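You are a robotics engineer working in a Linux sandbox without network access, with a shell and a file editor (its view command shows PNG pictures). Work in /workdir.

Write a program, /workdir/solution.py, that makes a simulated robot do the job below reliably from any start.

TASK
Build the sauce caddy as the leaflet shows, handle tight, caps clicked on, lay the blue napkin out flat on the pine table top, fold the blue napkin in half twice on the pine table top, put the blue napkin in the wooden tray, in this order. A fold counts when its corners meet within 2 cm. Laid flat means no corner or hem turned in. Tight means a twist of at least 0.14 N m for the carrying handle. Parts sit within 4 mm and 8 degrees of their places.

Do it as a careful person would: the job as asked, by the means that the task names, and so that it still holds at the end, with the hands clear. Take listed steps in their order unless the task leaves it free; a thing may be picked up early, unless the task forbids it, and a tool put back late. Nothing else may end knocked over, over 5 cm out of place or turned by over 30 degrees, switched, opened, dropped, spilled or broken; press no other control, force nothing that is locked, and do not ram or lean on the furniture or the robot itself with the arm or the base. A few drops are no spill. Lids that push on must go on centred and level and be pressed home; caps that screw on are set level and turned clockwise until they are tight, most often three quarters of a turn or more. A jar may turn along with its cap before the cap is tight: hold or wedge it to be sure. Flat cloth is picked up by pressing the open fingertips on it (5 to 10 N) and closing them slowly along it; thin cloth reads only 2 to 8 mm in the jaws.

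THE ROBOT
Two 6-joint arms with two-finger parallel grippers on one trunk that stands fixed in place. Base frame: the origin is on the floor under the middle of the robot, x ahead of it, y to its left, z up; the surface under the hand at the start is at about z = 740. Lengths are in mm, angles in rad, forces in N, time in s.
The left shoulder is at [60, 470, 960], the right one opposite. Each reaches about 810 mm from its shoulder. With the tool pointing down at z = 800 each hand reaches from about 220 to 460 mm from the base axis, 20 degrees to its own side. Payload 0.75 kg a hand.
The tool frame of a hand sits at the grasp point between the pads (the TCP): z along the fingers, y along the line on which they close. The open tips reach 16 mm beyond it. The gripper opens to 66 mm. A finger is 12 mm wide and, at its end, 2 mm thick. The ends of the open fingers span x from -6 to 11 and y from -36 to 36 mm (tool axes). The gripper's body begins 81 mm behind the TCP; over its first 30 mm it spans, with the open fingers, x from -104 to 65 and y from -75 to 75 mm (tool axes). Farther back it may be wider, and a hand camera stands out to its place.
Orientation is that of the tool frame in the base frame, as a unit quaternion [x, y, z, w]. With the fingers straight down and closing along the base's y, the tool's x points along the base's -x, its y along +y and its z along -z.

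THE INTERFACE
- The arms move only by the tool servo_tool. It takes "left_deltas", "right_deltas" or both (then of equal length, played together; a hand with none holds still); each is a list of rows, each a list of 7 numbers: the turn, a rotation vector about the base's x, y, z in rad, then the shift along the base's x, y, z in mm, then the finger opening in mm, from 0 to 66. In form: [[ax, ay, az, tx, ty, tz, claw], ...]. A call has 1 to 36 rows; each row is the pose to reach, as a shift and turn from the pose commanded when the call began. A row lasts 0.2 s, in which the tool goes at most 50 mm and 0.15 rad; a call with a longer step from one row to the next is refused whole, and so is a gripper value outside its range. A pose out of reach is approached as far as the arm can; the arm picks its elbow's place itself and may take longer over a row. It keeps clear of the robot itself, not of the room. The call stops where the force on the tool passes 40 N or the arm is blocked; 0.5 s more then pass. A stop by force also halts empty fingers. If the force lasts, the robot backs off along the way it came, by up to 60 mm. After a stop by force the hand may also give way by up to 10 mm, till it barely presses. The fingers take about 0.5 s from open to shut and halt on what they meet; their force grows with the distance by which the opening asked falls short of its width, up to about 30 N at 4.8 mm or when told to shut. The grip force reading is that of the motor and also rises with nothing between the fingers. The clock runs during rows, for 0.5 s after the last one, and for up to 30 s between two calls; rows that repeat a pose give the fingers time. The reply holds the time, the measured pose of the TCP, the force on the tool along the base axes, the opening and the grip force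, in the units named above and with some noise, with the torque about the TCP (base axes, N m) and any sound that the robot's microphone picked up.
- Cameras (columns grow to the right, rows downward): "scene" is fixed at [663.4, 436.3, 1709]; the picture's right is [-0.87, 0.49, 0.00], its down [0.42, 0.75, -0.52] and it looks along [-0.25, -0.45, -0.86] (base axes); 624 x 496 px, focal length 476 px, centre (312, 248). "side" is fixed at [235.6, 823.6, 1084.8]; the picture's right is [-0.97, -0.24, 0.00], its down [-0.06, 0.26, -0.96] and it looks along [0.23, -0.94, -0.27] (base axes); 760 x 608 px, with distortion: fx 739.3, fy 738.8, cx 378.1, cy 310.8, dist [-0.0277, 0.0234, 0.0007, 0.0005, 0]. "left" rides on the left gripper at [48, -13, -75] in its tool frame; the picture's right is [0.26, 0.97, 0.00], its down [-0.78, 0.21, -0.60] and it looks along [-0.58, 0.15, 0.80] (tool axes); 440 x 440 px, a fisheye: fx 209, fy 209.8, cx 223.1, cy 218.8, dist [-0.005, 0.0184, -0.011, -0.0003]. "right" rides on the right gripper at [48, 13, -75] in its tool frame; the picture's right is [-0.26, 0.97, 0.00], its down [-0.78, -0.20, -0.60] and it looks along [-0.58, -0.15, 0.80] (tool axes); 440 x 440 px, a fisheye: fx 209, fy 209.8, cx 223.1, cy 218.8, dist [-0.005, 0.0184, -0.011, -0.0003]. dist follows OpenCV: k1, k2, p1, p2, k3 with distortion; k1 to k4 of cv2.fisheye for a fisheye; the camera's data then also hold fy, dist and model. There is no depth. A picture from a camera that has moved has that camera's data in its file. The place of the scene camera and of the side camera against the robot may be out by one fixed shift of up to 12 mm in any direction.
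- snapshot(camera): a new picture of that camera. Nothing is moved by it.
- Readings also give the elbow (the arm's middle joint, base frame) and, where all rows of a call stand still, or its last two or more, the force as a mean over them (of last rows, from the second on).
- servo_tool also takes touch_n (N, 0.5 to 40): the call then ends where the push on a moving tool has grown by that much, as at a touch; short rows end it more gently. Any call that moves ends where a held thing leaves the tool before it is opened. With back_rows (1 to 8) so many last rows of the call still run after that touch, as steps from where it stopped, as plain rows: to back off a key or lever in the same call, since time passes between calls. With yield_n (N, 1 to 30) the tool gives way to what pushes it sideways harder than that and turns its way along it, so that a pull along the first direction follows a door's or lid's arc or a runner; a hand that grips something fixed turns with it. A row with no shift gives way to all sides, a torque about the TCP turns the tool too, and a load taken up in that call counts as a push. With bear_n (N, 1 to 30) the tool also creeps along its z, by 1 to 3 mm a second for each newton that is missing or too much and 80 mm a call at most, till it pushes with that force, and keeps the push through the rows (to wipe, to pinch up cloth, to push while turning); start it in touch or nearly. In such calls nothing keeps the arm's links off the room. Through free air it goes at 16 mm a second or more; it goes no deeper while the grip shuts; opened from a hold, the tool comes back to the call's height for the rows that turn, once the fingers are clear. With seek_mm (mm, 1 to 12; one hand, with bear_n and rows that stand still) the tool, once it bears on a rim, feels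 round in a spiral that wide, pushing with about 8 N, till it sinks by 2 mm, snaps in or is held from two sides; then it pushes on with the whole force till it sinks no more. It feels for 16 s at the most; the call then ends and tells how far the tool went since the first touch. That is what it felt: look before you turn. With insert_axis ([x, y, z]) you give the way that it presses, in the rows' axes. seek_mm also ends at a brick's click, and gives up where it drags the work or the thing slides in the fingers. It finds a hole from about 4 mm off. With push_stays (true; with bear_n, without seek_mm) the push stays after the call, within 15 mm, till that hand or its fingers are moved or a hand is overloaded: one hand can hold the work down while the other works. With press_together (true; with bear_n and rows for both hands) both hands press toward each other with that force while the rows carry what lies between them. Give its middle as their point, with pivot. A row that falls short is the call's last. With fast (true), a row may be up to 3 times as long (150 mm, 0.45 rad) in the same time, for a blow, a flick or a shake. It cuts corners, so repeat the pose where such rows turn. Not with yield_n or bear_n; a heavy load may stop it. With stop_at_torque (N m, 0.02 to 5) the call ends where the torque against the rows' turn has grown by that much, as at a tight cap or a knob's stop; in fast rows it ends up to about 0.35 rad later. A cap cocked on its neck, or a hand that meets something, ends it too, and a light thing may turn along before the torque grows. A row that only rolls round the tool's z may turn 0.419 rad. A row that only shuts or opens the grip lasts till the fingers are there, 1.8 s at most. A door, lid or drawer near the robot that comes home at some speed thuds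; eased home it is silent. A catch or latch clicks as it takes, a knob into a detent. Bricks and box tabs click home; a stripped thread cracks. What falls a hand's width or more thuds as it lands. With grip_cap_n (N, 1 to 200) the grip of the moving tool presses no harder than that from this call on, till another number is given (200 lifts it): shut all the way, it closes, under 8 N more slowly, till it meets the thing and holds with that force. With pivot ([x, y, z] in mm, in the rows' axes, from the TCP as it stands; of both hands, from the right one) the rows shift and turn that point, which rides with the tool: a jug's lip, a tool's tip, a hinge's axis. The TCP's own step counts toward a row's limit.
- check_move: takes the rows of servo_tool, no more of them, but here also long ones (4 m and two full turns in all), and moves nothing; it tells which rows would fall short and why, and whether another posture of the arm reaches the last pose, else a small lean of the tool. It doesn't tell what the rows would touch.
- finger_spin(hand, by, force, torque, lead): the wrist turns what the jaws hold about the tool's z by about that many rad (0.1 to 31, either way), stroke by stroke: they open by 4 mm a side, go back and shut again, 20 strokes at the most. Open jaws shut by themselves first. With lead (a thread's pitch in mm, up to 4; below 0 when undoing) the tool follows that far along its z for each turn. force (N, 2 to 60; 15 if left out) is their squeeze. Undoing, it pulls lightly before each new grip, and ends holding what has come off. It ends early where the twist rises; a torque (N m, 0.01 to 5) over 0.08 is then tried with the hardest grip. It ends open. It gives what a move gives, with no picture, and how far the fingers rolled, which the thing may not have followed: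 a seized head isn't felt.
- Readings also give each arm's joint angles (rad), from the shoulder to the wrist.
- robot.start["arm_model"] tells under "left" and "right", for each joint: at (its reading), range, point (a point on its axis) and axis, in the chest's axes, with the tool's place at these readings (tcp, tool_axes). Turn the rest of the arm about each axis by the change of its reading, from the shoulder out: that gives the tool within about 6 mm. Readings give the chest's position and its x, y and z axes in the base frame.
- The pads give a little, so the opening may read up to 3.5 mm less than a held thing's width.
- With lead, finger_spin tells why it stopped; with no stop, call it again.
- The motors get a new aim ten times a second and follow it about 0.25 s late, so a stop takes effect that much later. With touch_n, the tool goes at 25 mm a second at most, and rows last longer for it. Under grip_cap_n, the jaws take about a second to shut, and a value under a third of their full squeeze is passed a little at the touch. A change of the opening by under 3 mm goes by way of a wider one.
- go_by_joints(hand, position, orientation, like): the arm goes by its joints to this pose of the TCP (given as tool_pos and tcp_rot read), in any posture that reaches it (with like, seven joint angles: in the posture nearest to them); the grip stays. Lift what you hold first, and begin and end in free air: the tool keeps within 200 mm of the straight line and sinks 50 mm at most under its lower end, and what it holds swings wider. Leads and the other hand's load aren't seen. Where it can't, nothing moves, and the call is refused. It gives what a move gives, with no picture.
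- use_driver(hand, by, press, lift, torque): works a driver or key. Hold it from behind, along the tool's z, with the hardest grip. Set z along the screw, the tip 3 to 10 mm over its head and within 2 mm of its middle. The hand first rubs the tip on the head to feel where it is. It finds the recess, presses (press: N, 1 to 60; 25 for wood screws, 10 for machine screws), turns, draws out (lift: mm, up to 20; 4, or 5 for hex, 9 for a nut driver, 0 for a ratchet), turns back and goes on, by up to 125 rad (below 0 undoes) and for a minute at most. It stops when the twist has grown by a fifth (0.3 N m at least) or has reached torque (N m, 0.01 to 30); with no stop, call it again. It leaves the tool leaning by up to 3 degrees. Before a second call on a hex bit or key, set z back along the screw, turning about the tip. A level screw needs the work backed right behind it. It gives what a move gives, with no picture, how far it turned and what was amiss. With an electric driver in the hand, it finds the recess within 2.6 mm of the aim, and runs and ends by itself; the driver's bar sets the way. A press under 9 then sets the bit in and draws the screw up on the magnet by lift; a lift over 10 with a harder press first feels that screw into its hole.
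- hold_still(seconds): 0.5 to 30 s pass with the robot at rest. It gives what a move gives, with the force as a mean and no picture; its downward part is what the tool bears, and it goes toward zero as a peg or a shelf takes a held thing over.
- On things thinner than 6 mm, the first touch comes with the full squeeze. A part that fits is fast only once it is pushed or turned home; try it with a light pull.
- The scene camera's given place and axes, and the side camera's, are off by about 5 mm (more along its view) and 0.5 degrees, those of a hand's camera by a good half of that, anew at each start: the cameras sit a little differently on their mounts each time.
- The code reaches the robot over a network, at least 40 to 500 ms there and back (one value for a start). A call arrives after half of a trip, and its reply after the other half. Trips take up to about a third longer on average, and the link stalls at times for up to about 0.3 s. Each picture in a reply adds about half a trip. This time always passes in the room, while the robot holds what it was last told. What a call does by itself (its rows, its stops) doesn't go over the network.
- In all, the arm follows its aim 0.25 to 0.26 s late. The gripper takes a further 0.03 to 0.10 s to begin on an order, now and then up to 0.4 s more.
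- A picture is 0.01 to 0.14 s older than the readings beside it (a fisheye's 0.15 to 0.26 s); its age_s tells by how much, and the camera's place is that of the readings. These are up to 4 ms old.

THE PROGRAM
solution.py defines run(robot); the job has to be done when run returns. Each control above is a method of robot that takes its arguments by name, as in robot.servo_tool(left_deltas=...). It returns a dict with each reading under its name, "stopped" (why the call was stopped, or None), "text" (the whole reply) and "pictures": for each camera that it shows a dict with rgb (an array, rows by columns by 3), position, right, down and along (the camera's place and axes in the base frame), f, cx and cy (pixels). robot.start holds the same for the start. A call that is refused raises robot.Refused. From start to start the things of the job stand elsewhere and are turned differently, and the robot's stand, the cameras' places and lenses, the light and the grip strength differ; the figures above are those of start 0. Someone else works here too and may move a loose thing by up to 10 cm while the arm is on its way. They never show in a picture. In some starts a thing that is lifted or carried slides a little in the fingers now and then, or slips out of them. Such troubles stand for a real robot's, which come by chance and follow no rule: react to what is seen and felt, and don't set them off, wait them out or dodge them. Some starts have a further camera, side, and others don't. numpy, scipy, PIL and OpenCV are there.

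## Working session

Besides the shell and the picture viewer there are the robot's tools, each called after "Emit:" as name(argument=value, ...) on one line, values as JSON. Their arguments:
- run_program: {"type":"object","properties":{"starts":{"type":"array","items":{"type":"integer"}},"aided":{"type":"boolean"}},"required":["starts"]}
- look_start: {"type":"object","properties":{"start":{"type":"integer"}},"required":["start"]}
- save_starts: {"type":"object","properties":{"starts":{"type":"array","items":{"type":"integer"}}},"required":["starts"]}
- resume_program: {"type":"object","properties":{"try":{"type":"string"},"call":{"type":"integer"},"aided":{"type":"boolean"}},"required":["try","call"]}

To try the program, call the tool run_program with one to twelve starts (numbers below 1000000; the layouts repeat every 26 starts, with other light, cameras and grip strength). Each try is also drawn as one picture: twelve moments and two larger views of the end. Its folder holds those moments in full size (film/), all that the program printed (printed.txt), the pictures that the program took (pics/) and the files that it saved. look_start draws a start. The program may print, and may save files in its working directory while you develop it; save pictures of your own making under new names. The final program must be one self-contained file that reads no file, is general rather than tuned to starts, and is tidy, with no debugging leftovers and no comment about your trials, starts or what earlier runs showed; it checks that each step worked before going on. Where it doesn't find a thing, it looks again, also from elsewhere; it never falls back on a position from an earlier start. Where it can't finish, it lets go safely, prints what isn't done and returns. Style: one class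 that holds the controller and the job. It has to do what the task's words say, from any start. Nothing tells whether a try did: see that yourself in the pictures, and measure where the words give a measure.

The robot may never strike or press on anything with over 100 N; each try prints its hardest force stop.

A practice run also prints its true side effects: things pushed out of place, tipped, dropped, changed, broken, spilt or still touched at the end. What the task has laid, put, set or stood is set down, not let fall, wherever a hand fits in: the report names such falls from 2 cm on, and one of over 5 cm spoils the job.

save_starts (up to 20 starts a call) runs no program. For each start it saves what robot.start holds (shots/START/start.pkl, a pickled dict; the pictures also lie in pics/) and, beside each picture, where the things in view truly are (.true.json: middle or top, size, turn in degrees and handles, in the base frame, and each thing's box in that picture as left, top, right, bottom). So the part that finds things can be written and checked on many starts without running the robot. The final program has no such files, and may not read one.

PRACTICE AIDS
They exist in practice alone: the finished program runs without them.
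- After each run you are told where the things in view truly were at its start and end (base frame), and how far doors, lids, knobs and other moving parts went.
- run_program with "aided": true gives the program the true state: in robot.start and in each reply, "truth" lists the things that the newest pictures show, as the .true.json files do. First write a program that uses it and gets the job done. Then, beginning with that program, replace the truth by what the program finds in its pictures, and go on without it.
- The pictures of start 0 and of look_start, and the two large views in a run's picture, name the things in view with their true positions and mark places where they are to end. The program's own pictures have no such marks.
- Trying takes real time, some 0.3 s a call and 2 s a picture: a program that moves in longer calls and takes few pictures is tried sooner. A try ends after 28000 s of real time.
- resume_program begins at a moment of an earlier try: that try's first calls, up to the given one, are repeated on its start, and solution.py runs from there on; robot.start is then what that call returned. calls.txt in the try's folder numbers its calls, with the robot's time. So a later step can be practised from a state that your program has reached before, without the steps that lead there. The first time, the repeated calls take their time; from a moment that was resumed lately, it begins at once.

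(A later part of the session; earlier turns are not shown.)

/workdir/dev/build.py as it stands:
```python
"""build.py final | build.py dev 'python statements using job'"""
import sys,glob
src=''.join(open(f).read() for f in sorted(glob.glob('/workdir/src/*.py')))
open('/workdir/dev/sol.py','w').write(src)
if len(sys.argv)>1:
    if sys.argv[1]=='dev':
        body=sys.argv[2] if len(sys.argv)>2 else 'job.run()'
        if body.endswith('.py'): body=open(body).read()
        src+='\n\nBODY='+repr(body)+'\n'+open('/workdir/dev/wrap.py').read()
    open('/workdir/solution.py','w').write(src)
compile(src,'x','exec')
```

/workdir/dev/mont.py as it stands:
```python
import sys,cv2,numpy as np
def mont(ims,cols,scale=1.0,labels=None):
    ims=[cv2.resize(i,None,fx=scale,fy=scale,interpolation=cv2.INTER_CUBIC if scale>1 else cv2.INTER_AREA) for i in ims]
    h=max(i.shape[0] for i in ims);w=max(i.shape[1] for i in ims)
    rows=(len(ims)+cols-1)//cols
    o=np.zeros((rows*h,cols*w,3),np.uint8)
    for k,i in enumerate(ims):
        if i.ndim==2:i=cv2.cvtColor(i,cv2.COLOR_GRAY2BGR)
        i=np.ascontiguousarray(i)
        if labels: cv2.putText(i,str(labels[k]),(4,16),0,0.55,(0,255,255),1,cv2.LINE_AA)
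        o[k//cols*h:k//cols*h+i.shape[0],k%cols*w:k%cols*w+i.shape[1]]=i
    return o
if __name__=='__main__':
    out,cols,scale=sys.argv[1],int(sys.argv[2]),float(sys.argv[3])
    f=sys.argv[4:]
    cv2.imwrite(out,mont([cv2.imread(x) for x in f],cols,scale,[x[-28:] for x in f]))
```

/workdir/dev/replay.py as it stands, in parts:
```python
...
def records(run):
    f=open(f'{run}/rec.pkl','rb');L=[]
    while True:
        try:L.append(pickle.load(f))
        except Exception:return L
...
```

```bash
cd /workdir; for s in 0 2; do echo == $s; dev/nl 50 $s | cut -c1-150 | head -40; done; ls runs/050_start0 | head -30
```

```text
== 0
278 BUILT
283 NAP view [[446,-89,741],[471,-203,743],[496,-9,759],[458,-22,740]] 0.2 801.0 gaps 66.0 65.8
283 FLAW 214.6 [189 80 169 134]
292 = pinch True gaps 66.0 2.3
295 = trail True gaps 66.0 2.2
301 NAP view [[361,85,741],[410,-25,741],[374,-188,778],[392,-21,751]] 0.2 778.0 gaps 66.0 65.9
301 FLAW 247.8 [293 136 290 47]
301 PAIR 1.0 [[377,-220],[417,60]] 0.4
311 = pinch True gaps 2.3 2.3
311 > spread (-1)
316 HANG taut [[401,165,1058],[387,44,989],[391,-175,1042],[408,63,1088]] tips [ 396 146 1088] [ 394 -120 1062] span 267.5 g 2.3 2.3
318 = spread True gaps 2.3 2.3
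324 NAP view [[530,186,742],[465,18,741],[534,-190,741],[542,48,762]] 0.3 769.0 gaps 65.9 65.6
324 FLAW 276.2 [384 165 316 19]
324 PAIR 1.0 [[431,70],[544,-192]] 0.7
333 = pinch False gaps 0.0 8.5
341 NAP view [[537,193,741],[465,26,741],[538,-185,741],[544,58,762]] 0.3 770.0 gaps 66.0 65.6
341 FLAW 274.8 [387 168 314 20]
341 PAIR 1.3 [[429,76],[543,-187]] 0.9
350 = pinch True gaps 1.1 2.0
350 > spread (1)
355 HANG taut [[368,172,914],[380,-82,897],[373,-151,1088],[431,94,1042]] tips [ 391 130 1082] [ 390 -114 1088] span 244.3 g 1.1 2.0
357 = spread True gaps 1.1 2.0
358 < {} ["right hand out of reach,approached as far as the arm can: row 1 (row 1: the arm can't take that pose from this posture; short by 0.0 mm and
363 NAP view [[399,186,741],[450,-93,741],[234,-169,738],[236,88,628]] 0.6 769.0 gaps 65.5 66.1
363 FLAW 118.7 [263 176 250 226]
363 PAIR 2.0 [[448,-92],[397,178]] 0.5
372 = pinch True gaps 2.2 1.8
372 > spread (-1)
377 HANG taut [[412,153,1071],[407,-128,1092],[406,-131,848],[373,124,822]] tips [ 392 123 1064] [ 393 -106 1083] span 229.5 g 2.2 1.8
379 = spread True gaps 1.9 1.8
385 NAP view [[575,148,743],[566,-132,750],[309,-128,741],[306,138,742]] 0.8 769.0 gaps 65.7 66.0
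385 FLAW 54.3 [279 269 241 266]
396 HANG stroked [[578,148,742],[576,-142,742],[306,-125,746],[288,151,743]] tips [322 109 743] [ 537 -109 744] span 306.5 g 65.7 65.6
408 HANG stroked [[582,152,742],[570,-135,745],[282,-139,741],[295,151,743]] tips [538 107 744] [325 -86 745] span 287.7 g 66.1 65.8
413 NAP view [[583,157,742],[572,-132,744],[287,-134,741],[294,151,743]] 0.9 748.0 gaps 66.1 65.7
413 FLAW 16.6 [278 280 287 282]
413 PAIR 2.5 [[283,-135],[567,-129]] 3.7
422 < {'bear_n': 5} STOP ['stopped in row 11 (right hand): the held thing left the tool']
424 = pinch True gaps 1.6 1.6
== 2
289 BUILT
294 NAP view [[391,-5,741],[390,-109,742],[539,7,741],[385,53,741]] 0.2 804.0 gaps 65.9 66.2
294 FLAW 231.0 [165 171 162 64]
294 PAIR 0.5 [[384,-105],[536,7]] 4.0
303 = pinch True gaps 65.9 1.9
305 < {} ['right hand out of reach,approached as far as the arm can: row 10 (row 10: the arm is stretched; short by 31.0 mm and 0.1 rad)']
305 = trail False gaps 65.9 1.9
312 NAP view [[441,56,741],[394,190,741],[427,199,781],[407,207,741]] 0.2 781.0 gaps 65.9 66.1
316 NAP view [[441,56,741],[394,190,741],[427,199,781],[407,207,741]] 0.2 781.0 gaps 65.9 66.1
316 FLAW 214.9 [ 80 210 101 150]
316 PAIR 0.0 [[490,86],[355,220]] 6.0
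325 = pinch True gaps 1.8 66.1
327 < {} ['left hand out of reach,approached as far as the arm can: row 14 (row 14: the arm is stretched; short by 6.0 mm and 0.0 rad)']
327 = trail False gaps 1.8 66.1
334 NAP view [[414,-250,741],[385,-149,741],[433,-117,741],[336,-121,741]] 0.1 808.0 gaps 65.9 66.1
338 NAP view [[414,-250,741],[385,-149,741],[433,-117,741],[336,-121,741]] 0.1 808.0 gaps 65.9 66.1
338 FLAW 224.5 [110 118 70 132]
347 = pinch True gaps 65.9 2.2
349 < {} ['right hand out of reach,approached as far as the arm can: row 14 (row 14: the arm is stretched; short by 31.0 mm and 0.1 rad)']
349 = trail False gaps 65.9 2.2
356 NAP view [[419,77,741],[358,179,741],[410,219,743],[368,202,741]] 0.1 785.0 gaps 65.9 65.6
360 NAP view [[419,77,741],[358,179,741],[410,219,743],[368,202,741]] 0.1 785.0 gaps 65.9 65.6
360 FLAW 203.0 [ 93 131 141 92]
369 = pinch True gaps 2.3 65.6
371 < {} ['left hand out of reach,approached as far as the arm can: row 13 (row 13: the arm is stretched; short by 23.0 mm and 0.0 rad)']
371 = trail False gaps 2.3 65.6
378 NAP view [[432,-162,741],[422,-99,741],[430,-111,741],[353,-131,742]] 0.1 810.0 gaps 65.9 65.6
382 NAP view [[432,-162,741],[422,-99,741],[430,-111,741],[353,-131,742]] 0.1 810.0 gaps 65.9 65.6
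382 FLAW 215.9 [114 119 132 79]
390 < {'bear_n': 5} STOP ['stopped in row 10 (right hand): the held thing left the tool']
392 = pinch True gaps 65.9 3.1
394 < {} ['right hand out of reach,approached as far as the arm can: row 11 (row 11: the arm is stretched; short by 4.0 mm and 0.0 rad)']
394 = trail False gaps 65.9 3.1
401 NAP view [[390,218,741],[432,168,741],[413,149,741],[342,122,740]] 0.2 800.0 gaps 65.9 65.7
405 NAP view [[390,218,741],[432,168,741],[413,149,741],[342,122,740]] 0.2 800.0 gaps 65.9 65.7
405 FLAW 213.4 [ 82 136 195 126]
414 = pinch True gaps 2.0 65.7
416 < {} ['left hand out of reach,approached as far as the arm can: row 13 (row 13: the arm is stretched; short by 5.0 mm and 0.0 rad)']
416 = trail False gaps 2.0 65.7
423 NAP view [[385,-136,741],[449,-149,743],[428,-142,748],[351,-183,740]] 0.1 798.0 gaps 66.0 65.7
calls.txt
film
film.png
log.txt
pics
printed.txt
rec.pkl
solution.py
states.pkl
top_0283.png
top_0301.png
top_0324.png
top_0341.png
top_0363.png
top_0385.png
top_0413.png
top_0438.png
top_0462.png
top_0489.png
top_0513.png
top_0536.png
top_0558.png
top_0582.png
top_0608.png
top_0632.png
top_0654.png
top_0677.png
top_0681.png
top_0700.png
```

```bash
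cd /workdir; grep -n -E "make_room|fit|STOP" runs/050_start1/log.txt | cut -c1-220 | head -30; tail -30 runs/050_start1/log.txt | cut -c1-220
```

```text
2:27 t49 > fit (handle,screw_on)
33:65 t153   < servo_tool {'touch_n': 9} STOP ["stopped in row 5 (left hand): the force on the tool changed by as much as was asked; the commanded pose now lies on the row's line, as far along as th"]
52:112 t317   < servo_tool {'bear_n': 14, 'stop_at_torque': 0.24} STOP ['stopped in row 33 (left hand): the torque grew by the amount asked']
61:126 t343   < servo_tool {} STOP ['stopped in row 9 (left hand): the arm was blocked']
62:127 t346   < servo_tool {} STOP ['stopped in row 10 (left hand): the arm was blocked']
63:128 t348   < servo_tool {} STOP ['stopped in row 8 (left hand): the force on the tool passed its limit at 40 N (the readings are from after the stop)']
64:129 t351   < servo_tool {} STOP ['stopped in row 9 (left hand): the force on the tool passed its limit at 40 N (the readings are from after the stop)']
71:    self.make_room()
73:  File "solution.py", line 1626, in make_room
111 t308   press (14, 6) {} moved [ 0.5 -0.7 -0.3] F [-2.1, 3.7, 13.6] gap 28.8 load-seat 
112 t317   < servo_tool {'bear_n': 14, 'stop_at_torque': 0.24} STOP ['stopped in row 33 (left hand): the torque grew by the amount asked']
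114 t321   press (1, 6) {} moved [-0.2  0.3  0.2] F [-3.3, 3.7, 1.7] gap 28.7 load-seat 
115 t323 > seated (left,handle)
118 t327   measure caddy [390.9   8.1 740. ] d [ 2.4 -2.4  0. ] axis [-0.  0.] share 0.82 [T [389.0, 9.0] z[740.0, 780.0] tilt 0 yaw -74.0]
118 t327   measure handle [391.3   8.1 768.3] d [ 0.4 -0.1  0.3] axis [-0.3 -0.3] share 0.45 [T [389.0, 9.0] z[768.0, 910.0] tilt 0 yaw 96.0]
118 t327 = seated True gaps 59.4 50.2
120 t331   measure caddy [390.5   9.  740. ] d [-0.4  0.9 -0. ] axis [-0.  0.] share 0.79 [T [389.0, 9.0] z[740.0, 780.0] tilt 0 yaw -74.0]
121 t333   settle 1 [-1.9 -0.2 -0.4] [-0.   0.2 -0.3]
123 t337   settle 2 [ 1.4 -0.1  3.3] [-0.3 -0.3  0.2]
126 t343   < servo_tool {} STOP ['stopped in row 9 (left hand): the arm was blocked']
127 t346   < servo_tool {} STOP ['stopped in row 10 (left hand): the arm was blocked']
128 t348   < servo_tool {} STOP ['stopped in row 8 (left hand): the force on the tool passed its limit at 40 N (the readings are from after the stop)']
129 t351   < servo_tool {} STOP ['stopped in row 9 (left hand): the force on the tool passed its limit at 40 N (the readings are from after the stop)']
129 t351 Traceback (most recent call last):
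  File "solution.py", line 2034, in run
    try: exec(open('/workdir/dev/cx.py').read()+BODY,{**globals(),'job':job})
         ~~~~^^^^^^^^^^^^^^^^^^^^^^^^^^^^^^^^^^^^^^^^^^^^^^^^^^^^^^^^^^^^^^^^
  File "<string>", line 2, in <module>
  File "solution.py", line 1636, in build_caddy
    self.make_room()
    ~~~~~~~~~~~~~~^^
  File "solution.py", line 1626, in make_room
    self.travel(hand, self.holding_at(hand, pos + UP * 35, pointing(heading)), speed=.6)
    ~~~~~~~~~~~^^^^^^^^^^^^^^^^^^^^^^^^^^^^^^^^^^^^^^^^^^^^^^^^^^^^^^^^^^^^^^^^^^^^^^^^^
  File "solution.py", line 1253, in travel
    raise RuntimeError(f'the {hand} arm does not get to where it is sent')
RuntimeError: the left arm does not get to where it is sent

129 t351 END real 453 cpu 27
```

```bash
cd /workdir; dev/nl 50 0 | cut -c1-150 | sed -n '41,200p' | grep -E "NAP|FLAW|spread|<" | head -60; for s in 3 5 6 7 9 10 20; do echo "== $s" $(dev/nl 50 $s | grep -E "NAP" | awk '{print $5}' | tr '\n' ' '); done
```

```text
424 > spread (-1)
431 = spread True gaps 1.6 1.6
438 NAP view [[304,-96,745],[555,-129,753],[535,152,751],[384,185,741]] 0.7 760.0 gaps 66.0 66.5
438 FLAW 80.1 [249 215 287 264]
449 > spread (1)
456 = spread True gaps 1.8 1.7
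457 < {} ["right hand out of reach,approached as far as the arm can: row 1 (row 1: the arm can't take that pose from this posture; short by 0.0 mm and
462 NAP view [[217,-127,713],[477,-131,762],[497,154,747],[222,157,720]] 0.8 762.0 gaps 65.9 65.4
462 FLAW 38.3 [289 257 282 261]
489 NAP view [[220,-133,714],[486,-137,756],[505,154,744],[224,154,718]] 0.9 756.0 gaps 66.1 66.1
489 FLAW 36.8 [287 263 283 258]
499 > spread (-1)
501 < {} ['left hand out of reach,approached as far as the arm can: row 25 (row 25: joint 6 at its end (1 is at the shoulder); short by 5.0 mm and 0.0
504 < {} ['left hand out of reach,approached as far as the arm can: row 3 (row 3: joint 6 at its end (1 is at the shoulder); short by 14.0 mm and 0.0 
504 = spread False gaps 1.9 1.9
513 NAP view [[313,-145,750],[390,128,742],[345,137,741],[318,-71,757]] 0.2 780.0 gaps 65.8 66.0
513 FLAW 224.0 [269 71 270 78]
523 > spread (1)
530 = spread True gaps 2.8 2.2
536 NAP view [[293,-161,752],[400,95,753],[252,154,761],[251,-55,741]] 0.3 779.0 gaps 65.7 66.0
536 FLAW 155.4 [313 149 198 140]
545 > spread (-1)
552 = spread True gaps 1.9 2.9
558 NAP view [[564,-125,745],[577,156,753],[320,58,751],[460,-111,742]] 0.5 783.0 gaps 66.4 65.7
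558 FLAW 132.5 [298 265 177 162]
569 > spread (1)
576 = spread True gaps 1.7 2.0
582 NAP view [[501,137,745],[233,137,746],[228,-143,740],[455,-105,742]] 0.8 765.0 gaps 65.7 66.1
582 FLAW 39.4 [263 256 281 268]
608 NAP view [[510,148,743],[227,137,749],[230,-151,736],[468,-118,743]] 0.9 754.0 gaps 66.0 65.8
608 FLAW 20.0 [282 286 284 277]
617 > spread (-1)
619 < {} ['left hand out of reach,approached as far as the arm can: row 24 (row 24: joint 6 at its end (1 is at the shoulder); short by 7.0 mm and 0.0
623 < {} ['left hand out of reach,approached as far as the arm can: row 3 (row 3: joint 6 at its end (1 is at the shoulder); short by 11.0 mm and 0.0 
623 = spread False gaps 2.0 2.3
625 < {} ['right hand out of reach,approached as far as the arm can: row 1 (row 1: joint 6 at its end (1 is at the shoulder); short by 0.0 mm and 0.0 
627 < {} ['right hand out of reach,approached as far as the arm can: row 1 (row 1: joint 6 at its end (1 is at the shoulder); short by 24.0 mm and 0.0
632 NAP view [[352,162,751],[309,-106,746],[334,-126,744],[405,76,742]] 0.3 775.0 gaps 66.0 66.1
632 FLAW 156.2 [204 194 266 139]
641 > spread (1)
648 = spread True gaps 2.3 7.9
654 NAP view [[250,134,751],[219,-128,724],[387,-127,741],[417,85,741]] 0.5 778.0 gaps 65.9 65.9
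654 FLAW 118.2 [177 207 271 217]
664 > spread (1)
666 < {} ['right hand out of reach,approached as far as the arm can: row 20 (row 20: joint 6 at its end (1 is at the shoulder); short by 6.0 mm and 0.
670 < {} ['left hand out of reach,approached as far as the arm can: row 10 (row 10: joint 6 at its end (1 is at the shoulder); short by 10.0 mm and 0.
670 = spread False gaps 2.0 2.9
671 < {} ['left hand out of reach,approached as far as the arm can: row 4 (row 4: joint 6 at its end (1 is at the shoulder); short by 25.0 mm and 0.0 
677 NAP view [[571,124,746],[508,114,741],[486,-142,741],[529,-69,741]] 0.3 790.0 gaps 66.2 65.6
681 NAP view [[571,124,746],[508,114,741],[486,-142,741],[529,-69,741]] 0.3 790.0 gaps 66.2 65.6
681 FLAW 196.8 [192 98 275 169]
691 > spread (1)
693 < {} STOP ['stopped in row 14 (left hand): the held thing left the tool']
693 = spread False gaps 0.1 2.2
700 NAP view [[459,-78,742],[367,23,742],[387,-126,752],[357,-100,741]] 0.2 789.0 gaps 65.5 66.0
700 FLAW 268.1 [ 27 200 186 191]
710 > spread (-1)
717 = spread True gaps 2.6 1.8
718 < {} ["right hand out of reach,approached as far as the arm can: row 1 (row 1: the arm can't take that pose from this posture; short by 0.0 mm and
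 File "<string>",line 4,in <module>
== 3 0.2 0.1 0.1 0.1 0.1 0.1 0.1 0.1 0.1 0.1 0.1 0.1 0.1 0.2 0.2 0.1 0.1 0.1 0.1 0.1 0.1 0.1 0.1 0.1 0.1 0.1 0.1 0.1 0.1 0.1 0.1
== 5 0.2 0.2 0.2 0.1 0.1 0.2 0.2 0.1 0.1 0.1 0.1 0.1 0.1 0.1 0.1 0.1 0.1 0.1 0.1 0.1 0.1 0.1 0.1 0.1 0.1 0.1 0.1 0.1 0.1 0.1 0.1
== 6 0.2 0.1 0.1 0.1 0.1 0.1 0.1 0.1 0.1 0.1 0.1 0.1 0.1 0.1 0.1 0.1 0.1 0.1 0.1 0.1 0.1 0.1 0.1 0.1 0.1 0.1 0.1 0.1 0.1 0.1 0.1
== 7 0.1 0.2 0.2 0.2 0.2 0.3 0.1 0.1 0.2 0.2 0.2 0.2 0.1 0.1 0.1 0.1 0.1 0.1 0.1 0.1 0.1 0.1 0.1 0.2 0.2 0.1 0.1 0.1 0.1 0.1
== 9 0.2 0.1 0.1 0.2 0.2 0.2 0.1 0.1 0.1 0.1 0.1 0.1 0.1 0.1 0.1 0.1 0.1 0.1 0.1 0.1 0.1 0.1 0.1 0.1 0.1 0.1 0.1 0.1 0.3
== 10 0.2 0.2 0.2 0.1 0.1 0.1 0.1 0.1 0.1 0.1 0.1 0.1 0.1 0.1 0.1 0.1 0.1 0.1 0.1 0.1 0.1 0.1 0.1 0.1 0.1 0.1 0.1 0.1 0.1 0.1 0.1
== 20 0.1 0.1 0.1 0.2 0.2 0.1 0.1 0.1 0.1 0.1 0.3 0.4 0.6 0.6 0.6 0.3 0.3 0.3 0.5 0.7
```

View /workdir/runs/050_start1/film.png

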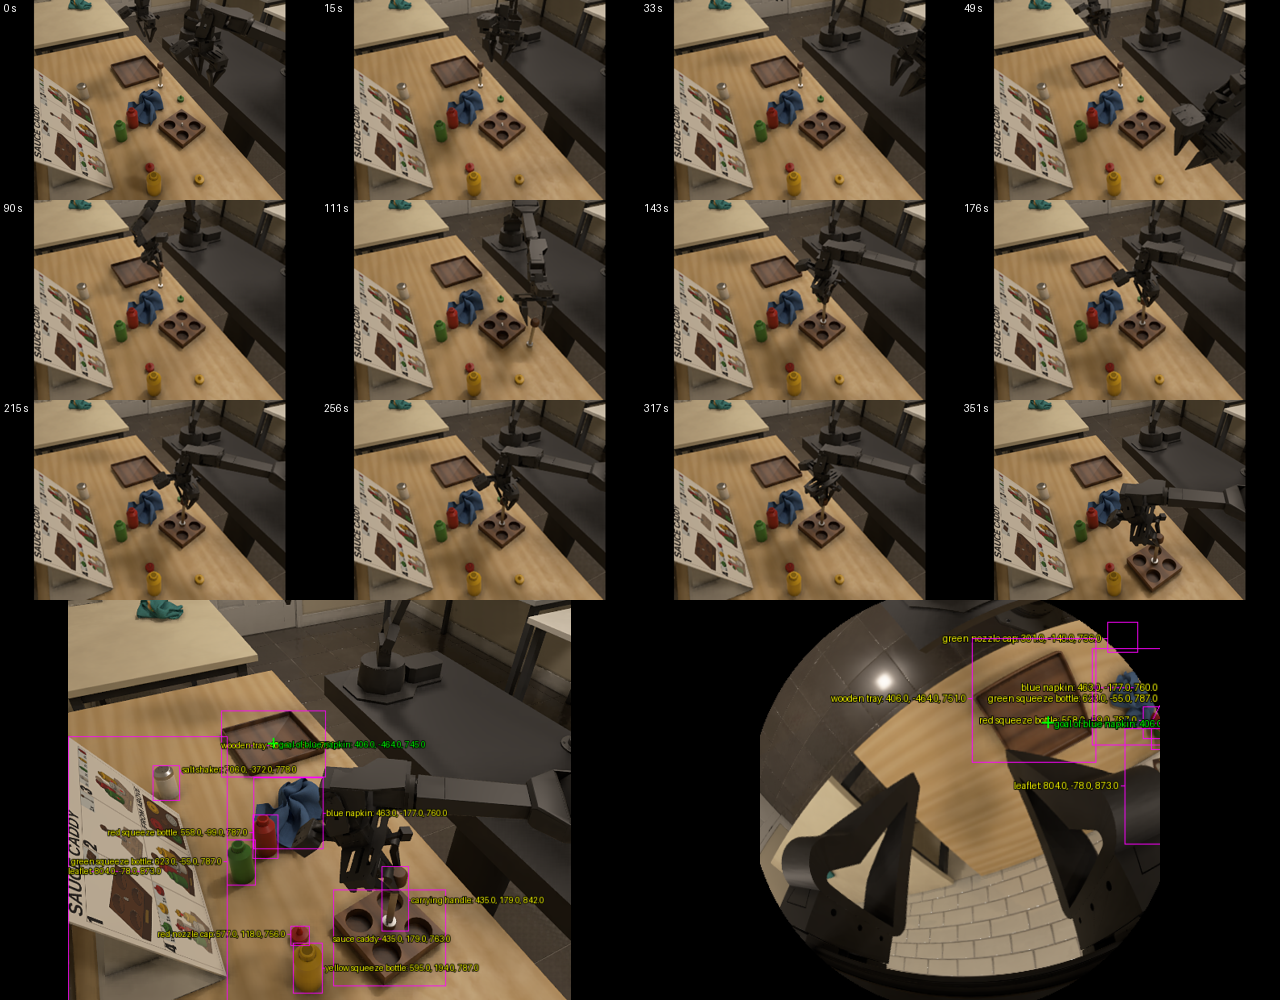

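```bash
cd /workdir/dev; python3 build.py; cat > /tmp/a.py <<'E'
from replay import *
L=records('/workdir/runs/050_start1')
for n in range(119,130):
    name,k,r=L[n]
    d=k.get('left_deltas')
    print(n,name,'rows',d and len(d),d and np.round(d[-1],2),r['left_tool_pos'],r['left_ft_force'],r['left_finger_gap'],r['left_gripper_force'],r['stopped'])
    if n in(126,127):print(np.round(np.array(d)[:12,3:6]).tolist())
    for t in r.get('truth',[]):
        if t['name'] in('sauce caddy','yellow nozzle cap'):print('   ',t['name'],t['centre'],t['foot_top_z'],t.get('tilt'))
E
PYTHONPATH=. python3 /tmp/a.py; ls ../runs/050_start1/film ../runs/050_start1/pics | tail -22
```

```text
063_left.json
063_left.png
066_left.json
066_left.png
070_left.json
070_left.png
073_left.json
073_left.png
075_left.json
075_left.png
091_left.json
091_left.png
105_left.json
105_left.png
120_left.json
120_left.png
133_left.json
133_left.png
148_left.json
148_left.png
150_left.json
150_left.pngTraceback (most recent call last):
  File "/tmp/a.py", line 1, in <module>
    from replay import *
  File "/workdir/dev/replay.py", line 3, in <module>
    from sol import *
  File "/workdir/dev/sol.py", line 10, in <module>
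    import cv2
ModuleNotFoundError: No module named 'cv2'
```

```bash
cd /workdir/dev; echo $PYTHONPATH; cp /tmp/a.py a.py; python3 a.py
```

```text
119 servo_tool rows 11 [-0.02 -0.01  0.72 -0.67  3.65 14.18 55.  ] [386.0, 3.2, 949.5] [5.2, -8.5, 1.3] 54.8 0.1 None
    sauce caddy [389.0, 9.0, 760.0] [740.0, 780.0] 0
    yellow nozzle cap [445.0, 231.0, 756.0] [740.0, 772.0] 0Traceback (most recent call last):
  File "/workdir/dev/a.py", line 6, in <module>
    print(n,name,'rows',d and len(d),d and np.round(d[-1],2),r['left_tool_pos'],r['left_ft_force'],r['left_finger_gap'],r['left_gripper_force'],r['stopped'])
                                                             ~^^^^^^^^^^^^^^^^^
KeyError: 'left_tool_pos'
```

```bash
cd /workdir/dev; sed -i 's/range(119,130)/range(121,130)/' a.py; python3 a.py
```

```text
121 servo_tool rows 3 [-0.02  0.   -0.    0.3  -0.1  -8.54 55.  ] [383.9, 2.6, 940.5] [5.3, -7.9, 1.2] 54.8 0.0 None
    sauce caddy [389.0, 9.0, 760.0] [740.0, 780.0] 0
    yellow nozzle cap [445.0, 231.0, 756.0] [740.0, 772.0] 0
122 servo_tool rows 5 [  0.02   0.     0.01   2.03   1.71 -50.19  55.  ] [384.6, 5.6, 895.5] [3.5, -5.8, 0.3] 54.8 0.0 None
    sauce caddy [389.0, 9.0, 760.0] [740.0, 780.0] 0
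    yellow nozzle cap [445.0, 231.0, 756.0] [740.0, 772.0] 0
123 servo_tool rows 3 [-0.01 -0.01  0.    1.36 -3.97  8.19 55.  ] [387.3, 2.7, 904.3] [-2.5, 2.8, -1.5] 54.8 0.0 None
    sauce caddy [389.0, 9.0, 760.0] [740.0, 780.0] 0
    yellow nozzle cap [445.0, 231.0, 756.0] [740.0, 772.0] 0
124 servo_tool rows 4 [0. 0. 0. 0. 0. 0. 0.] [386.8, 2.5, 905.0] [-2.3, 3.5, -0.1] 28.8 27.8 None
    sauce caddy [389.0, 10.0, 760.0] [740.0, 780.0] 0
    yellow nozzle cap [445.0, 231.0, 756.0] [740.0, 772.0] 0
125 servo_tool rows 4 [ 0.   -0.   -0.   -0.01  0.   35.    0.  ] [387.4, 2.8, 941.2] [-5.0, 6.6, -7.6] 28.8 28.0 None
    sauce caddy [390.0, 10.0, 796.0] [776.0, 817.0] 0
    yellow nozzle cap [445.0, 231.0, 756.0] [740.0, 772.0] 0
126 servo_tool rows 25 [  0.02  -0.02   0.    -8.56 384.24  -4.15   0.  ] [420.4, 55.0, 902.0] [-2.1, 1.0, -4.0] 28.8 27.7 stopped in row 9 (left hand): the arm was blocked; the commanded pose is now the measured one
[[0.0, 0.0, 2.0], [0.0, 0.0, 6.0], [0.0, 0.0, 15.0], [6.0, 9.0, 30.0], [18.0, 25.0, 34.0], [30.0, 47.0, 38.0], [42.0, 72.0, 42.0], [52.0, 99.0, 46.0], [59.0, 127.0, 49.0], [63.0, 155.0, 50.0], [64.0, 181.0, 51.0], [64.0, 208.0, 51.0]]
    sauce caddy [421.0, 63.0, 760.0] [740.0, 780.0] 0
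    yellow nozzle cap [445.0, 231.0, 756.0] [740.0, 772.0] 0
127 servo_tool rows 24 [ -0.07  -0.11   0.01 -39.38 332.91  37.47   0.  ] [439.9, 106.2, 897.0] [-7.8, 7.3, -0.3] 28.9 28.2 stopped in row 10 (left hand): the arm was blocked; the commanded pose is now the measured one
[[1.0, -1.0, 5.0], [1.0, -1.0, 12.0], [1.0, -1.0, 21.0], [0.0, -0.0, 35.0], [0.0, -0.0, 57.0], [12.0, 19.0, 74.0], [24.0, 44.0, 81.0], [34.0, 72.0, 86.0], [40.0, 101.0, 90.0], [42.0, 128.0, 93.0], [42.0, 155.0, 94.0], [38.0, 182.0, 94.0]]
    sauce caddy [438.0, 116.0, 760.0] [740.0, 781.0] 0
    yellow nozzle cap [445.0, 231.0, 756.0] [740.0, 772.0] 0
128 servo_tool rows 21 [ -0.16  -0.23   0.02 -59.1  280.81  42.48   0.  ] [426.0, 131.7, 893.2] [-5.6, 6.0, -4.7] 28.8 27.7 stopped in row 8 (left hand): the force on the tool passed its limit at 40 N (the readings are from after the stop); the commanded pose is now the measured one
    sauce caddy [423.0, 142.0, 761.0] [740.0, 781.0] 1
    yellow nozzle cap [444.0, 234.0, 756.0] [740.0, 772.0] 0
129 servo_tool rows 21 [ -0.23  -0.34   0.04 -45.2  255.32  46.28   0.  ] [439.4, 171.8, 888.3] [-4.9, 3.9, -6.3] 26.2 27.9 stopped in row 9 (left hand): the force on the tool passed its limit at 40 N (the readings are from after the stop); the commanded pose is now the measured one
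    sauce caddy [437.0, 182.0, 763.0] [742.0, 784.0] 1
    yellow nozzle cap [449.0, 410.0, 756.0] [740.0, 772.0] 0
```

```bash
cd /workdir/dev; cat > a.py <<'E'
from replay import *
L=records('/workdir/runs/050_start1')
print(L[126][2]['text'])
for s in (0,1,2,3,4,5,6,7,8,9,10,20):
    L=records(f'/workdir/runs/050_start{s}');out=[]
    for n,(name,k,r) in enumerate(L[:200]):
        for t in r.get('truth',[]):
            if t['name']=='sauce caddy' and t['foot_top_z'][0]>742 and 'left_ft_force' in r:out.append((n,round(r['t']),np.round(r['left_tool_pos']).astype(int).tolist(),r['left_ft_force'][2]))
    print(s,out)
E
python3 a.py; sed -n '28,52p' ../runs/050_start1/log.txt | cut -c1-160
```

```text
t: 343.2
left_tool_pos: [420.4, 55.0, 902.0]
left_tcp_rot: [0.333, 0.942, 0.011, -0.04]
left_ft_force: [-2.1, 1.0, -4.0]
left_moment: [0.05, 0.08, 0.0]
left_finger_gap: 28.8
left_gripper_force: 27.7
left_joint angles: [0.848, 0.86, 0.0, 0.742, 0.019, 1.623, 0.169]
left_elbow: [235.2, 269.0, 1109.6]
right_tool_pos: [288.5, -595.5, 1082.6]
right_tcp_rot: [0.135, 0.99, -0.024, -0.012]
right_ft_force: [0.1, -0.5, 0.6]
right_moment: [-0.03, -0.01, 0.01]
right_finger_gap: 50.2
right_gripper_force: 0.1
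right_joint angles: [-0.463, -0.318, 0.0, 1.827, -0.052, 1.642, -0.195]
right_elbow: [28.5, -453.5, 1262.7]
left joints allow a turn about the tool's z of: [3.142, -2.793]
chest position: [0.2, -0.1, 960.1]
chest axes: [[1.0, 0.0001, 0.0], [-0.0001, 1.0, 0.0], [0.0, 0.0, 1.0]]
stops so far: 1
stopped in row 9 (left hand): the arm was blocked; the commanded pose is now the measured one
0 [(115, 278, [400, 264, 929], -8.5), (116, 281, [381, 480, 939], -4.6), (117, 283, [380, 478, 912], -4.6)]
1 [(125, 340, [387, 3, 941], -7.6)]
2 [(115, 299, [417, 158, 924], -8.3), (116, 306, [337, 484, 950], -4.9), (117, 308, [340, 489, 910], -4.5)]
3 [(116, 275, [418, 314, 929], -8.8), (117, 278, [380, 476, 940], -5.2), (118, 280, [381, 478, 912], -3.8)]
4 []
5 [(116, 300, [412, 182, 926], -9.4), (117, 307, [334, 479, 950], -4.0), (118, 308, [335, 484, 908], -4.5)]
6 [(130, 343, [330, 150, 928], -8.7), (131, 351, [489, 490, 934], -4.5), (132, 352, [492, 499, 909], -5.1)]
7 [(117, 275, [421, 331, 927], -8.7), (118, 278, [383, 475, 944], -5.3), (119, 280, [382, 479, 911], -4.6)]
8 [(118, 280, [390, 191, 927], -8.8), (119, 287, [339, 544, 946], -3.9), (120, 288, [340, 547, 910], -5.0)]
9 [(137, 335, [367, 108, 926], -8.2), (138, 340, [377, 474, 947], -4.9), (139, 342, [382, 476, 912], -5.3)]
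10 [(140, 342, [338, 266, 929], -9.4), (141, 346, [350, 483, 940], -5.6), (142, 347, [351, 488, 913], -3.7)]
20 [(119, 285, [329, 416, 932], -8.6), (120, 291, [421, 687, 928], -4.6), (121, 292, [420, 688, 910], -4.3)]
57 t141   settle 1 [ 0.6 -0.3 -1.9] [ 0.2  0.1 -0.1]
58 t141   measure handle [387.5  11.4 789.9] d [ 0.1  0.2 -0.3] axis [ 0.  -0.3] share 0.65 [T [386.0, 11.0] z[789.0, 931.0] tilt 1 yaw 111.0]
58 t141   measure caddy [387.2  11.1 740. ] d [0. 0. 0.] axis [-0.  0.] share 0.94 [T [386.0, 11.0] z[740.0, 780.0] tilt 0 yaw -73.0]
64 t151   settle 6 [ 0.6 -0.3  0. ] [-0.2  0.1 -0. ]
64 t151 > lower (left,[387.2, 11.1, 771.0])
65 t153   < servo_tool {'touch_n': 9} STOP ["stopped in row 5 (left hand): the force on the tool changed by as much as was asked; the commanded pose now lies on
66 t155 = lower 1.85 gaps 28.8 50.2
67 t157   press (14, 6) {} moved [ 3.5 -3.6 -0.3] F [1.9, -2.7, 14.3] gap 28.8 load-seat [ 5.9 -7.8  4.7]
69 t165   press (1, 6) {} moved [-0.2 -0.2  0.5] F [-3.0, 5.5, 1.2] gap 28.7 load-seat [-2.8 -3.1  3.7]
71 t167   measure caddy [386.3  11.4 740. ] d [-0.8  0.3 -0. ] axis [-0.  0.] share 0.81 [T [386.0, 11.0] z[740.0, 780.0] tilt 0 yaw -74.0]
75 t184   settle 2 [-1.2  0.3 -0.2] [-0.4 -0.3  0. ]
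77 t188   press (14, 6) {} moved [ 1.3 -0.  -1.1] F [-0.8, 3.0, 12.8] gap 28.7 load-seat 
80 t204   press (1, 6) {} moved [-0.  -0.2  0.3] F [-1.1, 1.9, 4.8] gap 26.9 load-seat 
82 t206   measure caddy [386.5  11.1 740. ] d [ 0.2 -0.3  0. ] axis [-0.  0.] share 0.77 [T [386.0, 11.0] z[740.0, 780.0] tilt 0 yaw -74.0]
87 t225   settle 3 [-0.8  0.1 -3.1] [ 0.3  0.2 -0.3]
89 t229   press (14, 6) {} moved [ 1.   0.1 -0.9] F [-0.4, 1.1, 12.7] gap 27.0 load-seat 
92 t245   press (1, 6) {} moved [-0.4  0.2  0.2] F [-3.8, 4.7, 1.6] gap 26.6 load-seat 
94 t247   measure caddy [387.7  10.7 740. ] d [ 1.2 -0.4  0. ] axis [-0.  0.] share 0.80 [T [388.0, 11.0] z[740.0, 780.0] tilt 0 yaw -74.0]
98 t265   settle 2 [-0.3 -0.  -1.6] [-0.3 -0.4 -0.2]
100 t269   press (14, 6) {} moved [ 0.8 -0.  -1. ] F [-1.1, 0.7, 13.4] gap 28.8 load-seat 
103 t285   press (1, 6) {} moved [-0.5  0.6 -0. ] F [-1.5, 2.0, 3.0] gap 28.5 load-seat 
105 t287   measure caddy [388.5  10.5 740. ] d [ 0.8 -0.2  0. ] axis [-0.  0.] share 0.82 [T [388.0, 10.0] z[740.0, 780.0] tilt 0 yaw -74.0]
109 t304   settle 2 [ 0.3  0.1 -0.3] [-0.  -0.3  0. ]
111 t308   press (14, 6) {} moved [ 0.5 -0.7 -0.3] F [-2.1, 3.7, 13.6] gap 28.8 load-seat 
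112 t317   < servo_tool {'bear_n': 14, 'stop_at_torque': 0.24} STOP ['stopped in row 33 (left hand): the torque grew by the amount asked']
```

```bash
cd /workdir; cat dev/lay.py; grep -n "fit (" runs/050_start4/log.txt; W=175 dev/lg 50 4 0 9999 | sed -n '/fit (green bottle/,$p' | head -50
```

```text
import json,glob,numpy as np
L={}
for s in range(26):
    T={}
    for f in glob.glob(f'/workdir/shots/{s}/pics/*.true.json')+glob.glob(f'/workdir/shots/{s}/*.true.json'):
        j=json.load(open(f));j=j if isinstance(j,list) else j.get('things',j)
        for t in j:T[t['name']]=t
    L[s]=T
if __name__=='__main__':
  for s,T in L.items():
    g=lambda n:(np.round((T[n].get('centre') or T[n].get('middle') or np.mean(T[n].get('own_corners',[[0,0]]),0))[:2]).astype(int).tolist(),round(T[n].get('yaw',0))) if n in T else None
    print(s,'tray',g('wooden tray'),'table',g('pine table top'),'leaf',g('leaflet'),'caddy',g('sauce caddy'),'nap',g('blue napkin'))
2:27 t38 > fit (handle,screw_on)
57:104 t265 > fit (salt,put_in_well)
93:139 t332 > fit (green bottle,put_in_well)
139 t332 > fit (green bottle,put_in_well)
139 t332 > route (green bottle)
139 t332 = route (left,0.15,None)
139 t332 > pick (left,green bottle,0.15)
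141 t340 measure green bottle [344.1 232.6 740.] d [0.9 -0.5 0.] share 0.91 [T [340, 234] z[740, 835] tilt 0 yaw -80]
142 t341 settle 1 [0.6 0.8 0.1] [0.2 0.3 -0.1]
143 t341 measure green bottle [343.6 233.3 740.] d [-0.5 0.7 0.] share 0.85 [T [340, 234] z[740, 835] tilt 0 yaw -80]
144 t343 settle 1 [-0.1 -0.8 0.1] [-0. -0.3 -0.1]
146 t347 < {} STOP ['row 7 (left hand): the held thing left the tool']
147 t347 = pick False
147 t347 > locate (green bottle)
150 t351 > look_at ([258.6, 187.8, 740],arr)
152 t357 = look_at right
152 t357 measure green bottle [251.4 180.1 740.] d [-7.1 -7.7 -0.] share 0.20 [T [276, 224] z[731, 794] tilt 90 yaw -66]
152 t357 measure green bottle [259.6 224.7 740.] d [-1. 22.9 0.] share 0.17 [T [276, 224] z[731, 794] tilt 90 yaw -66]
171 t392 > look_at ([308.1, 222.3, 740],arr)
173 t396 = look_at right
173 t396 measure green bottle [307.4 225.1 740.] d [-0.7 2.8 0.] share 0.10 [T [276, 224] z[731, 794] tilt 90 yaw -66]
173 t396 measure green bottle [280.2 191.2 740.] d [0.1 -9.1 -0.] share 0.09 [T [276, 224] z[731, 794] tilt 90 yaw -66]
173 t396 Traceback (most recent call last):
 File "solution.py", line 2034, in run
 try: exec(open('/workdir/dev/cx.py').read()+BODY,{**globals(),'job':job})
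 ~~~~^^^^^^^^^^^^^^^^^^^^^^^^^^^^^^^^^^^^^^^^^^^^^^^^^^^^^^^^^^^^^^^^
 File "<string>", line 2, in <module>
 File "solution.py", line 1638, in build_caddy
 self.fit(self.things[name], self.put_in_well)
 ~~~~~~~~^^^^^^^^^^^^^^^^^^^^^^^^^^^^^^^^^^^^^
 File "<string>", line 58, in f
 File "solution.py", line 1591, in fit
 self.locate(thing)
 ~~~~~~~~~~~^^^^^^^
 File "<string>", line 58, in f
 File "solution.py", line 1090, in locate
 raise RuntimeError(f'the {thing.name} is not to be found')
RuntimeError: the green bottle is not to be found

173 t396 END real 556 cpu 36
```

```bash
cd /workdir; W=165 dev/lg 50 8 0 9999 | sed -n '/fit (red cap/,$p' | head -60
```

```text
251 t522 > fit (red cap,click_on)
251 t522 > route (red cap)
251 t522 = route (left,0.15,None)
251 t522 > pick (left,red cap,0.15)
253 t530 measure red cap [546.9 456.2 740.] d [1.1 0.2 -0.] share 0.89 [T [544, 456] z[740, 772] tilt 0 yaw 23]
254 t532 settle 1 [-1.5 0.1 1.3] [0.3 0.1 -0.3]
255 t532 measure red cap [547.2 456.4 740.] d [0.3 0.2 -0.] share 0.91 [T [544, 456] z[740, 772] tilt 0 yaw 23]
258 t536 settle 3 [-0.2 0.9 0.1] [0.1 0.1 -0.]
261 t539 measure red cap [546.9 458.8 791.9] d [-0.1 0.1 1.] axis [1. -0.1] share 0.82 [T [544, 459] z[791, 824] tilt 1 yaw 23]
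261 t539 = pick True
262 t543 < {} STOP ['heard: thud', 'row 14 (left hand): the held thing left the tool']
264 t545 > locate (red cap)
267 t549 > look_at ([566.2, 243, 740],arr)
267 t549 measure red cap [569.9 241.3 740.] d [3.7 -1.7 -0.] share 0.60 [T [568, 242] z[726, 777] tilt 126 yaw -51]
267 t549 > route (red cap)
267 t549 = route (left,0.15,None)
267 t549 > pick (left,red cap,0.15)
269 t554 measure red cap [569. 243.5 740.] d [-0.9 2.2 -0.] share 0.43 [T [568, 242] z[726, 777] tilt 126 yaw -51]
269 t554 measure red cap [568.9 243.5 740.] d [3. 3.2 0.] share 0.44 [T [568, 242] z[726, 777] tilt 126 yaw -51]
270 t556 settle 1 [-2.3 2.3 -0.6] [0. 0.1 -0.]
271 t556 measure red cap [570.7 245.7 740.] d [1.7 2.2 0.] share 0.46 [T [568, 242] z[726, 777] tilt 126 yaw -51]
271 t556 measure red cap [569.5 244.2 740.] d [0. 3.3 0.] share 0.37 [T [568, 242] z[726, 777] tilt 126 yaw -51]
272 t558 settle 1 [1. -0.6 -1.5] [0. -0.1 -0.3]
275 t561 measure red cap [572.2 246.4 794.5] d [1.7 -0.8 1.2] axis [-0.2 -0.2] share 0.31 [T [571, 247] z[780, 834] tilt 126 yaw -59]
275 t561 = pick True
277 t567 measure red cap [306.4 569.5 889.9] d [0.7 -0.5 1.4] axis [-1.1 3.3] share 0.32 [T [304, 570] z[876, 929] tilt 124 yaw -71]
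277 t567 measure caddy [346.5 548.6 740.] d [-0.2 0.5 -0.] share 0.88 [T [343, 548] z[740, 780] tilt 0 yaw 12]
278 t569 settle 1 [-0.4 1.5 1.1] [0.2 -0.1 -0.1]
279 t569 measure red cap [303.4 578.4 856.5] d [0.2 -0.1 0.4] axis [-0. -0.1] share 0.17 [T [301, 578] z[842, 895] tilt 127 yaw -71]
279 t569 measure caddy [346.2 548.6 740.] d [-0.2 0. -0.] share 0.76 [T [343, 548] z[740, 780] tilt 0 yaw 12]
281 t572 settle 2 [0. 0.2 -1.7] [0.1 0.2 -0.1]
281 t572 > lower (left,[303.6, 576.4, 834])
282 t573 < {'touch_n': 9} STOP ["row 5 (left hand): touch
283 t575 < {'touch_n': 9} STOP ["row 4 (left hand): touch
283 t575 = lower 5.87
285 t578 measure red cap [307.6 579.5 876.9] d [0.3 -0.3 1.1] axis [-0.7 -0.1] share 0.19 [T [305, 579] z[863, 916] tilt 128 yaw -69]
285 t578 measure caddy [346.6 548.6 740.] d [0.3 0. 0.] share 0.85 [T [343, 548] z[740, 780] tilt 0 yaw 12]
286 t579 settle 1 [-0.6 -1.6 0.2] [0. -0.4 -0.2]
287 t579 measure red cap [303.7 574.8 856.2] d [0.6 -0.5 1.2] axis [-1.1 0.8] share 0.33 [T [301, 575] z[842, 895] tilt 128 yaw -69]
287 t579 measure caddy [346.5 548.7 740.] d [-0.1 0. -0.] share 0.79 [T [343, 548] z[740, 780] tilt 0 yaw 12]
288 t581 settle 1 [-0.6 0. -0.9] [-0.1 0.2 0.1]
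288 t581 > lower (left,[303.7, 576.3, 834])
289 t582 < {'touch_n': 9} STOP ["row 5 (left hand): touch
290 t584 < {'touch_n': 9} STOP ["row 4 (left hand): touch
290 t584 = lower 5.01
291 t586 press (18, 8) {} moved [3.8 2. 0.1] F [-5.1, -1.9, 19.2] gap 27.3 load-seat [6. 4.1 7.2]
292 t588 press (25, 8) {} moved [0.7 0.6 -3.7] F [-7.1, -2.1, 29.4] gap 26.8 load-seat [6.7 4.7 3.4]
293 t590 press (30, 8) {} moved [0.2 -0.1 -0.2] F [-9.3, -3.9, 32.3] gap 26.8 load-seat [6.9 4.6 3.2]
294 t593 press (1, 8) {} moved [-5.7 -3.1 0.3] F [-0.4, -0.3, 1.7] gap 26.7 load-seat [0.8 1.3 3.6]
296 t595 measure red cap [306.5 580. 877.7] d [-0. 0. 0.8] axis [0.4 -1.3] share 0.17 [T [304, 579] z[869, 921] tilt 123 yaw -68]
296 t595 measure caddy [346.8 548.6 740.] d [0.3 -0.1 0.] share 0.84 [T [344, 548] z[740, 780] tilt 0 yaw 12]
297 t597 settle 1 [0.7 0.2 1.] [0.2 0.2 0.2]
298 t597 measure red cap [305.4 577. 856.7] d [0.6 -0.4 1.2] axis [1.2 -1.5] share 0.20 [T [302, 577] z[848, 899] tilt 122 yaw -67]
298 t597 measure caddy [346.6 548.8 740.] d [-0.2 0.2 -0.] share 0.89 [T [344, 548] z[740, 780] tilt 0 yaw 12]
299 t599 settle 1 [-0. -0.2 -0.7] [-0.3 0. -0.3]
299 t599 > lower (left,[304.2, 576.9, 834])
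301 t602 = lower 0.95
302 t604 press (18, 8) {} moved [0.5 0.4 -0.4] F [-3.5, 0.7, 19.3] gap 26.7 load-seat [0.9 1.6 2.6]
303 t606 press (25, 8) {} moved [0.5 1. -0.5] F [-8.1, -0.5, 27.7] gap 26.7 load-seat [1.4 2.6 2.1]
304 t608 press (30, 8) {} moved [-0.2 0.1 -0.3] F [-9.4, 0.3, 33] gap 26.7 load-seat [1.2 2.8 1.8]
```

```bash
cd /workdir; for d in runs/*; do if [ -f $d/log.txt ] && grep -q "> pick" $d/log.txt; then echo $(basename $d) picks $(grep -c "> pick" $d/log.txt) left $(sed '/BUILT/,$d' $d/log.txt | grep -c "left the tool") thud $(sed '/BUILT/,$d' $d/log.txt | grep -c "thud") locate $(grep -c "> locate" $d/log.txt); fi; done | column -c 200; cd dev; cat > a.py <<'E'
from replay import *
for run,ns,nm in (('050_start4',range(144,149),'green squeeze bottle'),('050_start8',range(258,265),'red nozzle cap')):
    L=records('/workdir/runs/'+run)
    for n in ns:
        name,k,r=L[n]
        if name=='snapshot':continue
        d=k.get('left_deltas')
        print(n,r['t'],'rows',d and len(d),d and np.round(d[-1],2),r['left_tool_pos'],r['left_ft_force'],r['left_finger_gap'],r['left_gripper_force'],r['stopped'])
        for t in r.get('truth',[]):
            if t['name']==nm:print('   ',t)
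E
python3 a.py | cut -c1-260
```

```text
144 342.9 rows 4 [ -0.    -0.01   0.    -1.01   0.25 -20.01  46.  ] [341.3, 233.8, 842.1] [0.3, -0.7, 2.4] 45.7 0.2 None
    {'name': 'green squeeze bottle', 'centre': [340.0, 234.0, 787.0], 'size': [45.0, 45.0, 95.0], 'yaw': -80.0, 'tilt': 0, 'foot_top_z': [740.0, 835.0]}
145 344.5 rows 4 [0. 0. 0. 0. 0. 0. 0.] [341.5, 233.8, 842.0] [0.3, 0.3, 7.7] 23.2 27.9 None
    {'name': 'green squeeze bottle', 'centre': [340.0, 234.0, 788.0], 'size': [45.0, 45.0, 95.0], 'yaw': -80.0, 'tilt': 0, 'foot_top_z': [740.0, 835.0]}
146 346.9 rows 7 [-0.02 -0.02 -0.    2.95 -3.35 66.79  0.  ] [340.1, 234.1, 897.4] [0.5, -0.6, 0.7] 0.0 22.6 stopped in row 7 (left hand): the held thing left the tool; the commanded pose is now the measured one
    {'name': 'green squeeze bottle', 'centre': [276.0, 224.0, 763.0], 'size': [45.0, 45.0, 95.0], 'yaw': -66.0, 'tilt': 90, 'foot_top_z': [731.0, 794.0]}
148 350.9 rows 16 [  0.02   0.16   0.98 -50.86 365.69 163.16   0.  ] [290.9, 597.6, 1058.4] [0.5, 0.6, 0.2] 0.0 21.9 None
    {'name': 'green squeeze bottle', 'centre': [276.0, 224.0, 763.0], 'size': [45.0, 45.0, 95.0], 'yaw': -66.0, 'tilt': 90, 'foot_top_z': [731.0, 794.0]}
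258 535.6 rows 3 [ 0.01  0.01  0.   -3.25  1.92 -0.56 54.  ] [545.0, 456.0, 758.9] [-0.9, -0.5, 0.7] 54.1 0.0 None
    {'name': 'red nozzle cap', 'centre': [544.0, 456.0, 756.0], 'size': [32.0, 32.0, 32.0], 'yaw': 23.0, 'tilt': 0, 'foot_top_z': [740.0, 772.0]}
259 537.2 rows 4 [0. 0. 0. 0. 0. 0. 0.] [545.1, 456.4, 758.8] [1.8, 0.9, 1.2] 30.8 26.1 None
    {'name': 'red nozzle cap', 'centre': [544.0, 458.0, 756.0], 'size': [32.0, 32.0, 32.0], 'yaw': 23.0, 'tilt': 0, 'foot_top_z': [740.0, 772.0]}
260 539.2 rows 7 [ 0.   -0.02  0.    4.43  0.09 64.41  0.  ] [545.8, 457.6, 809.6] [0.8, 0.0, -2.0] 30.8 26.3 None
    {'name': 'red nozzle cap', 'centre': [544.0, 459.0, 807.0], 'size': [32.0, 32.0, 32.0], 'yaw': 23.0, 'tilt': 1, 'foot_top_z': [791.0, 823.0]}
262 542.6 rows 21 [  -0.05    0.03   -0.61 -249.94  111.83   72.81    0.  ] [414.8, 550.3, 983.3] [-1.9, -1.4, -0.7] 0.0 20.5 stopped in row 14 (left hand): the held thing left the tool; the commanded pose is now the measured one
    {'name': 'red nozzle cap', 'centre': [578.0, 221.0, 752.0], 'size': [32.0, 32.0, 32.0], 'yaw': 149.0, 'tilt': 126, 'foot_top_z': [725.0, 778.0]}
263 545.3 rows 10 [   0.01   -0.01   -0.24 -114.81   22.22  -91.68    0.  ] [304.1, 577.0, 897.5] [0.4, 0.7, 1.5] 0.0 20.4 None
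    {'name': 'red nozzle cap', 'centre': [568.0, 242.0, 752.0], 'size': [32.0, 32.0, 32.0], 'yaw': -51.0, 'tilt': 126, 'foot_top_z': [726.0, 777.0]}bash: column: command not found
```

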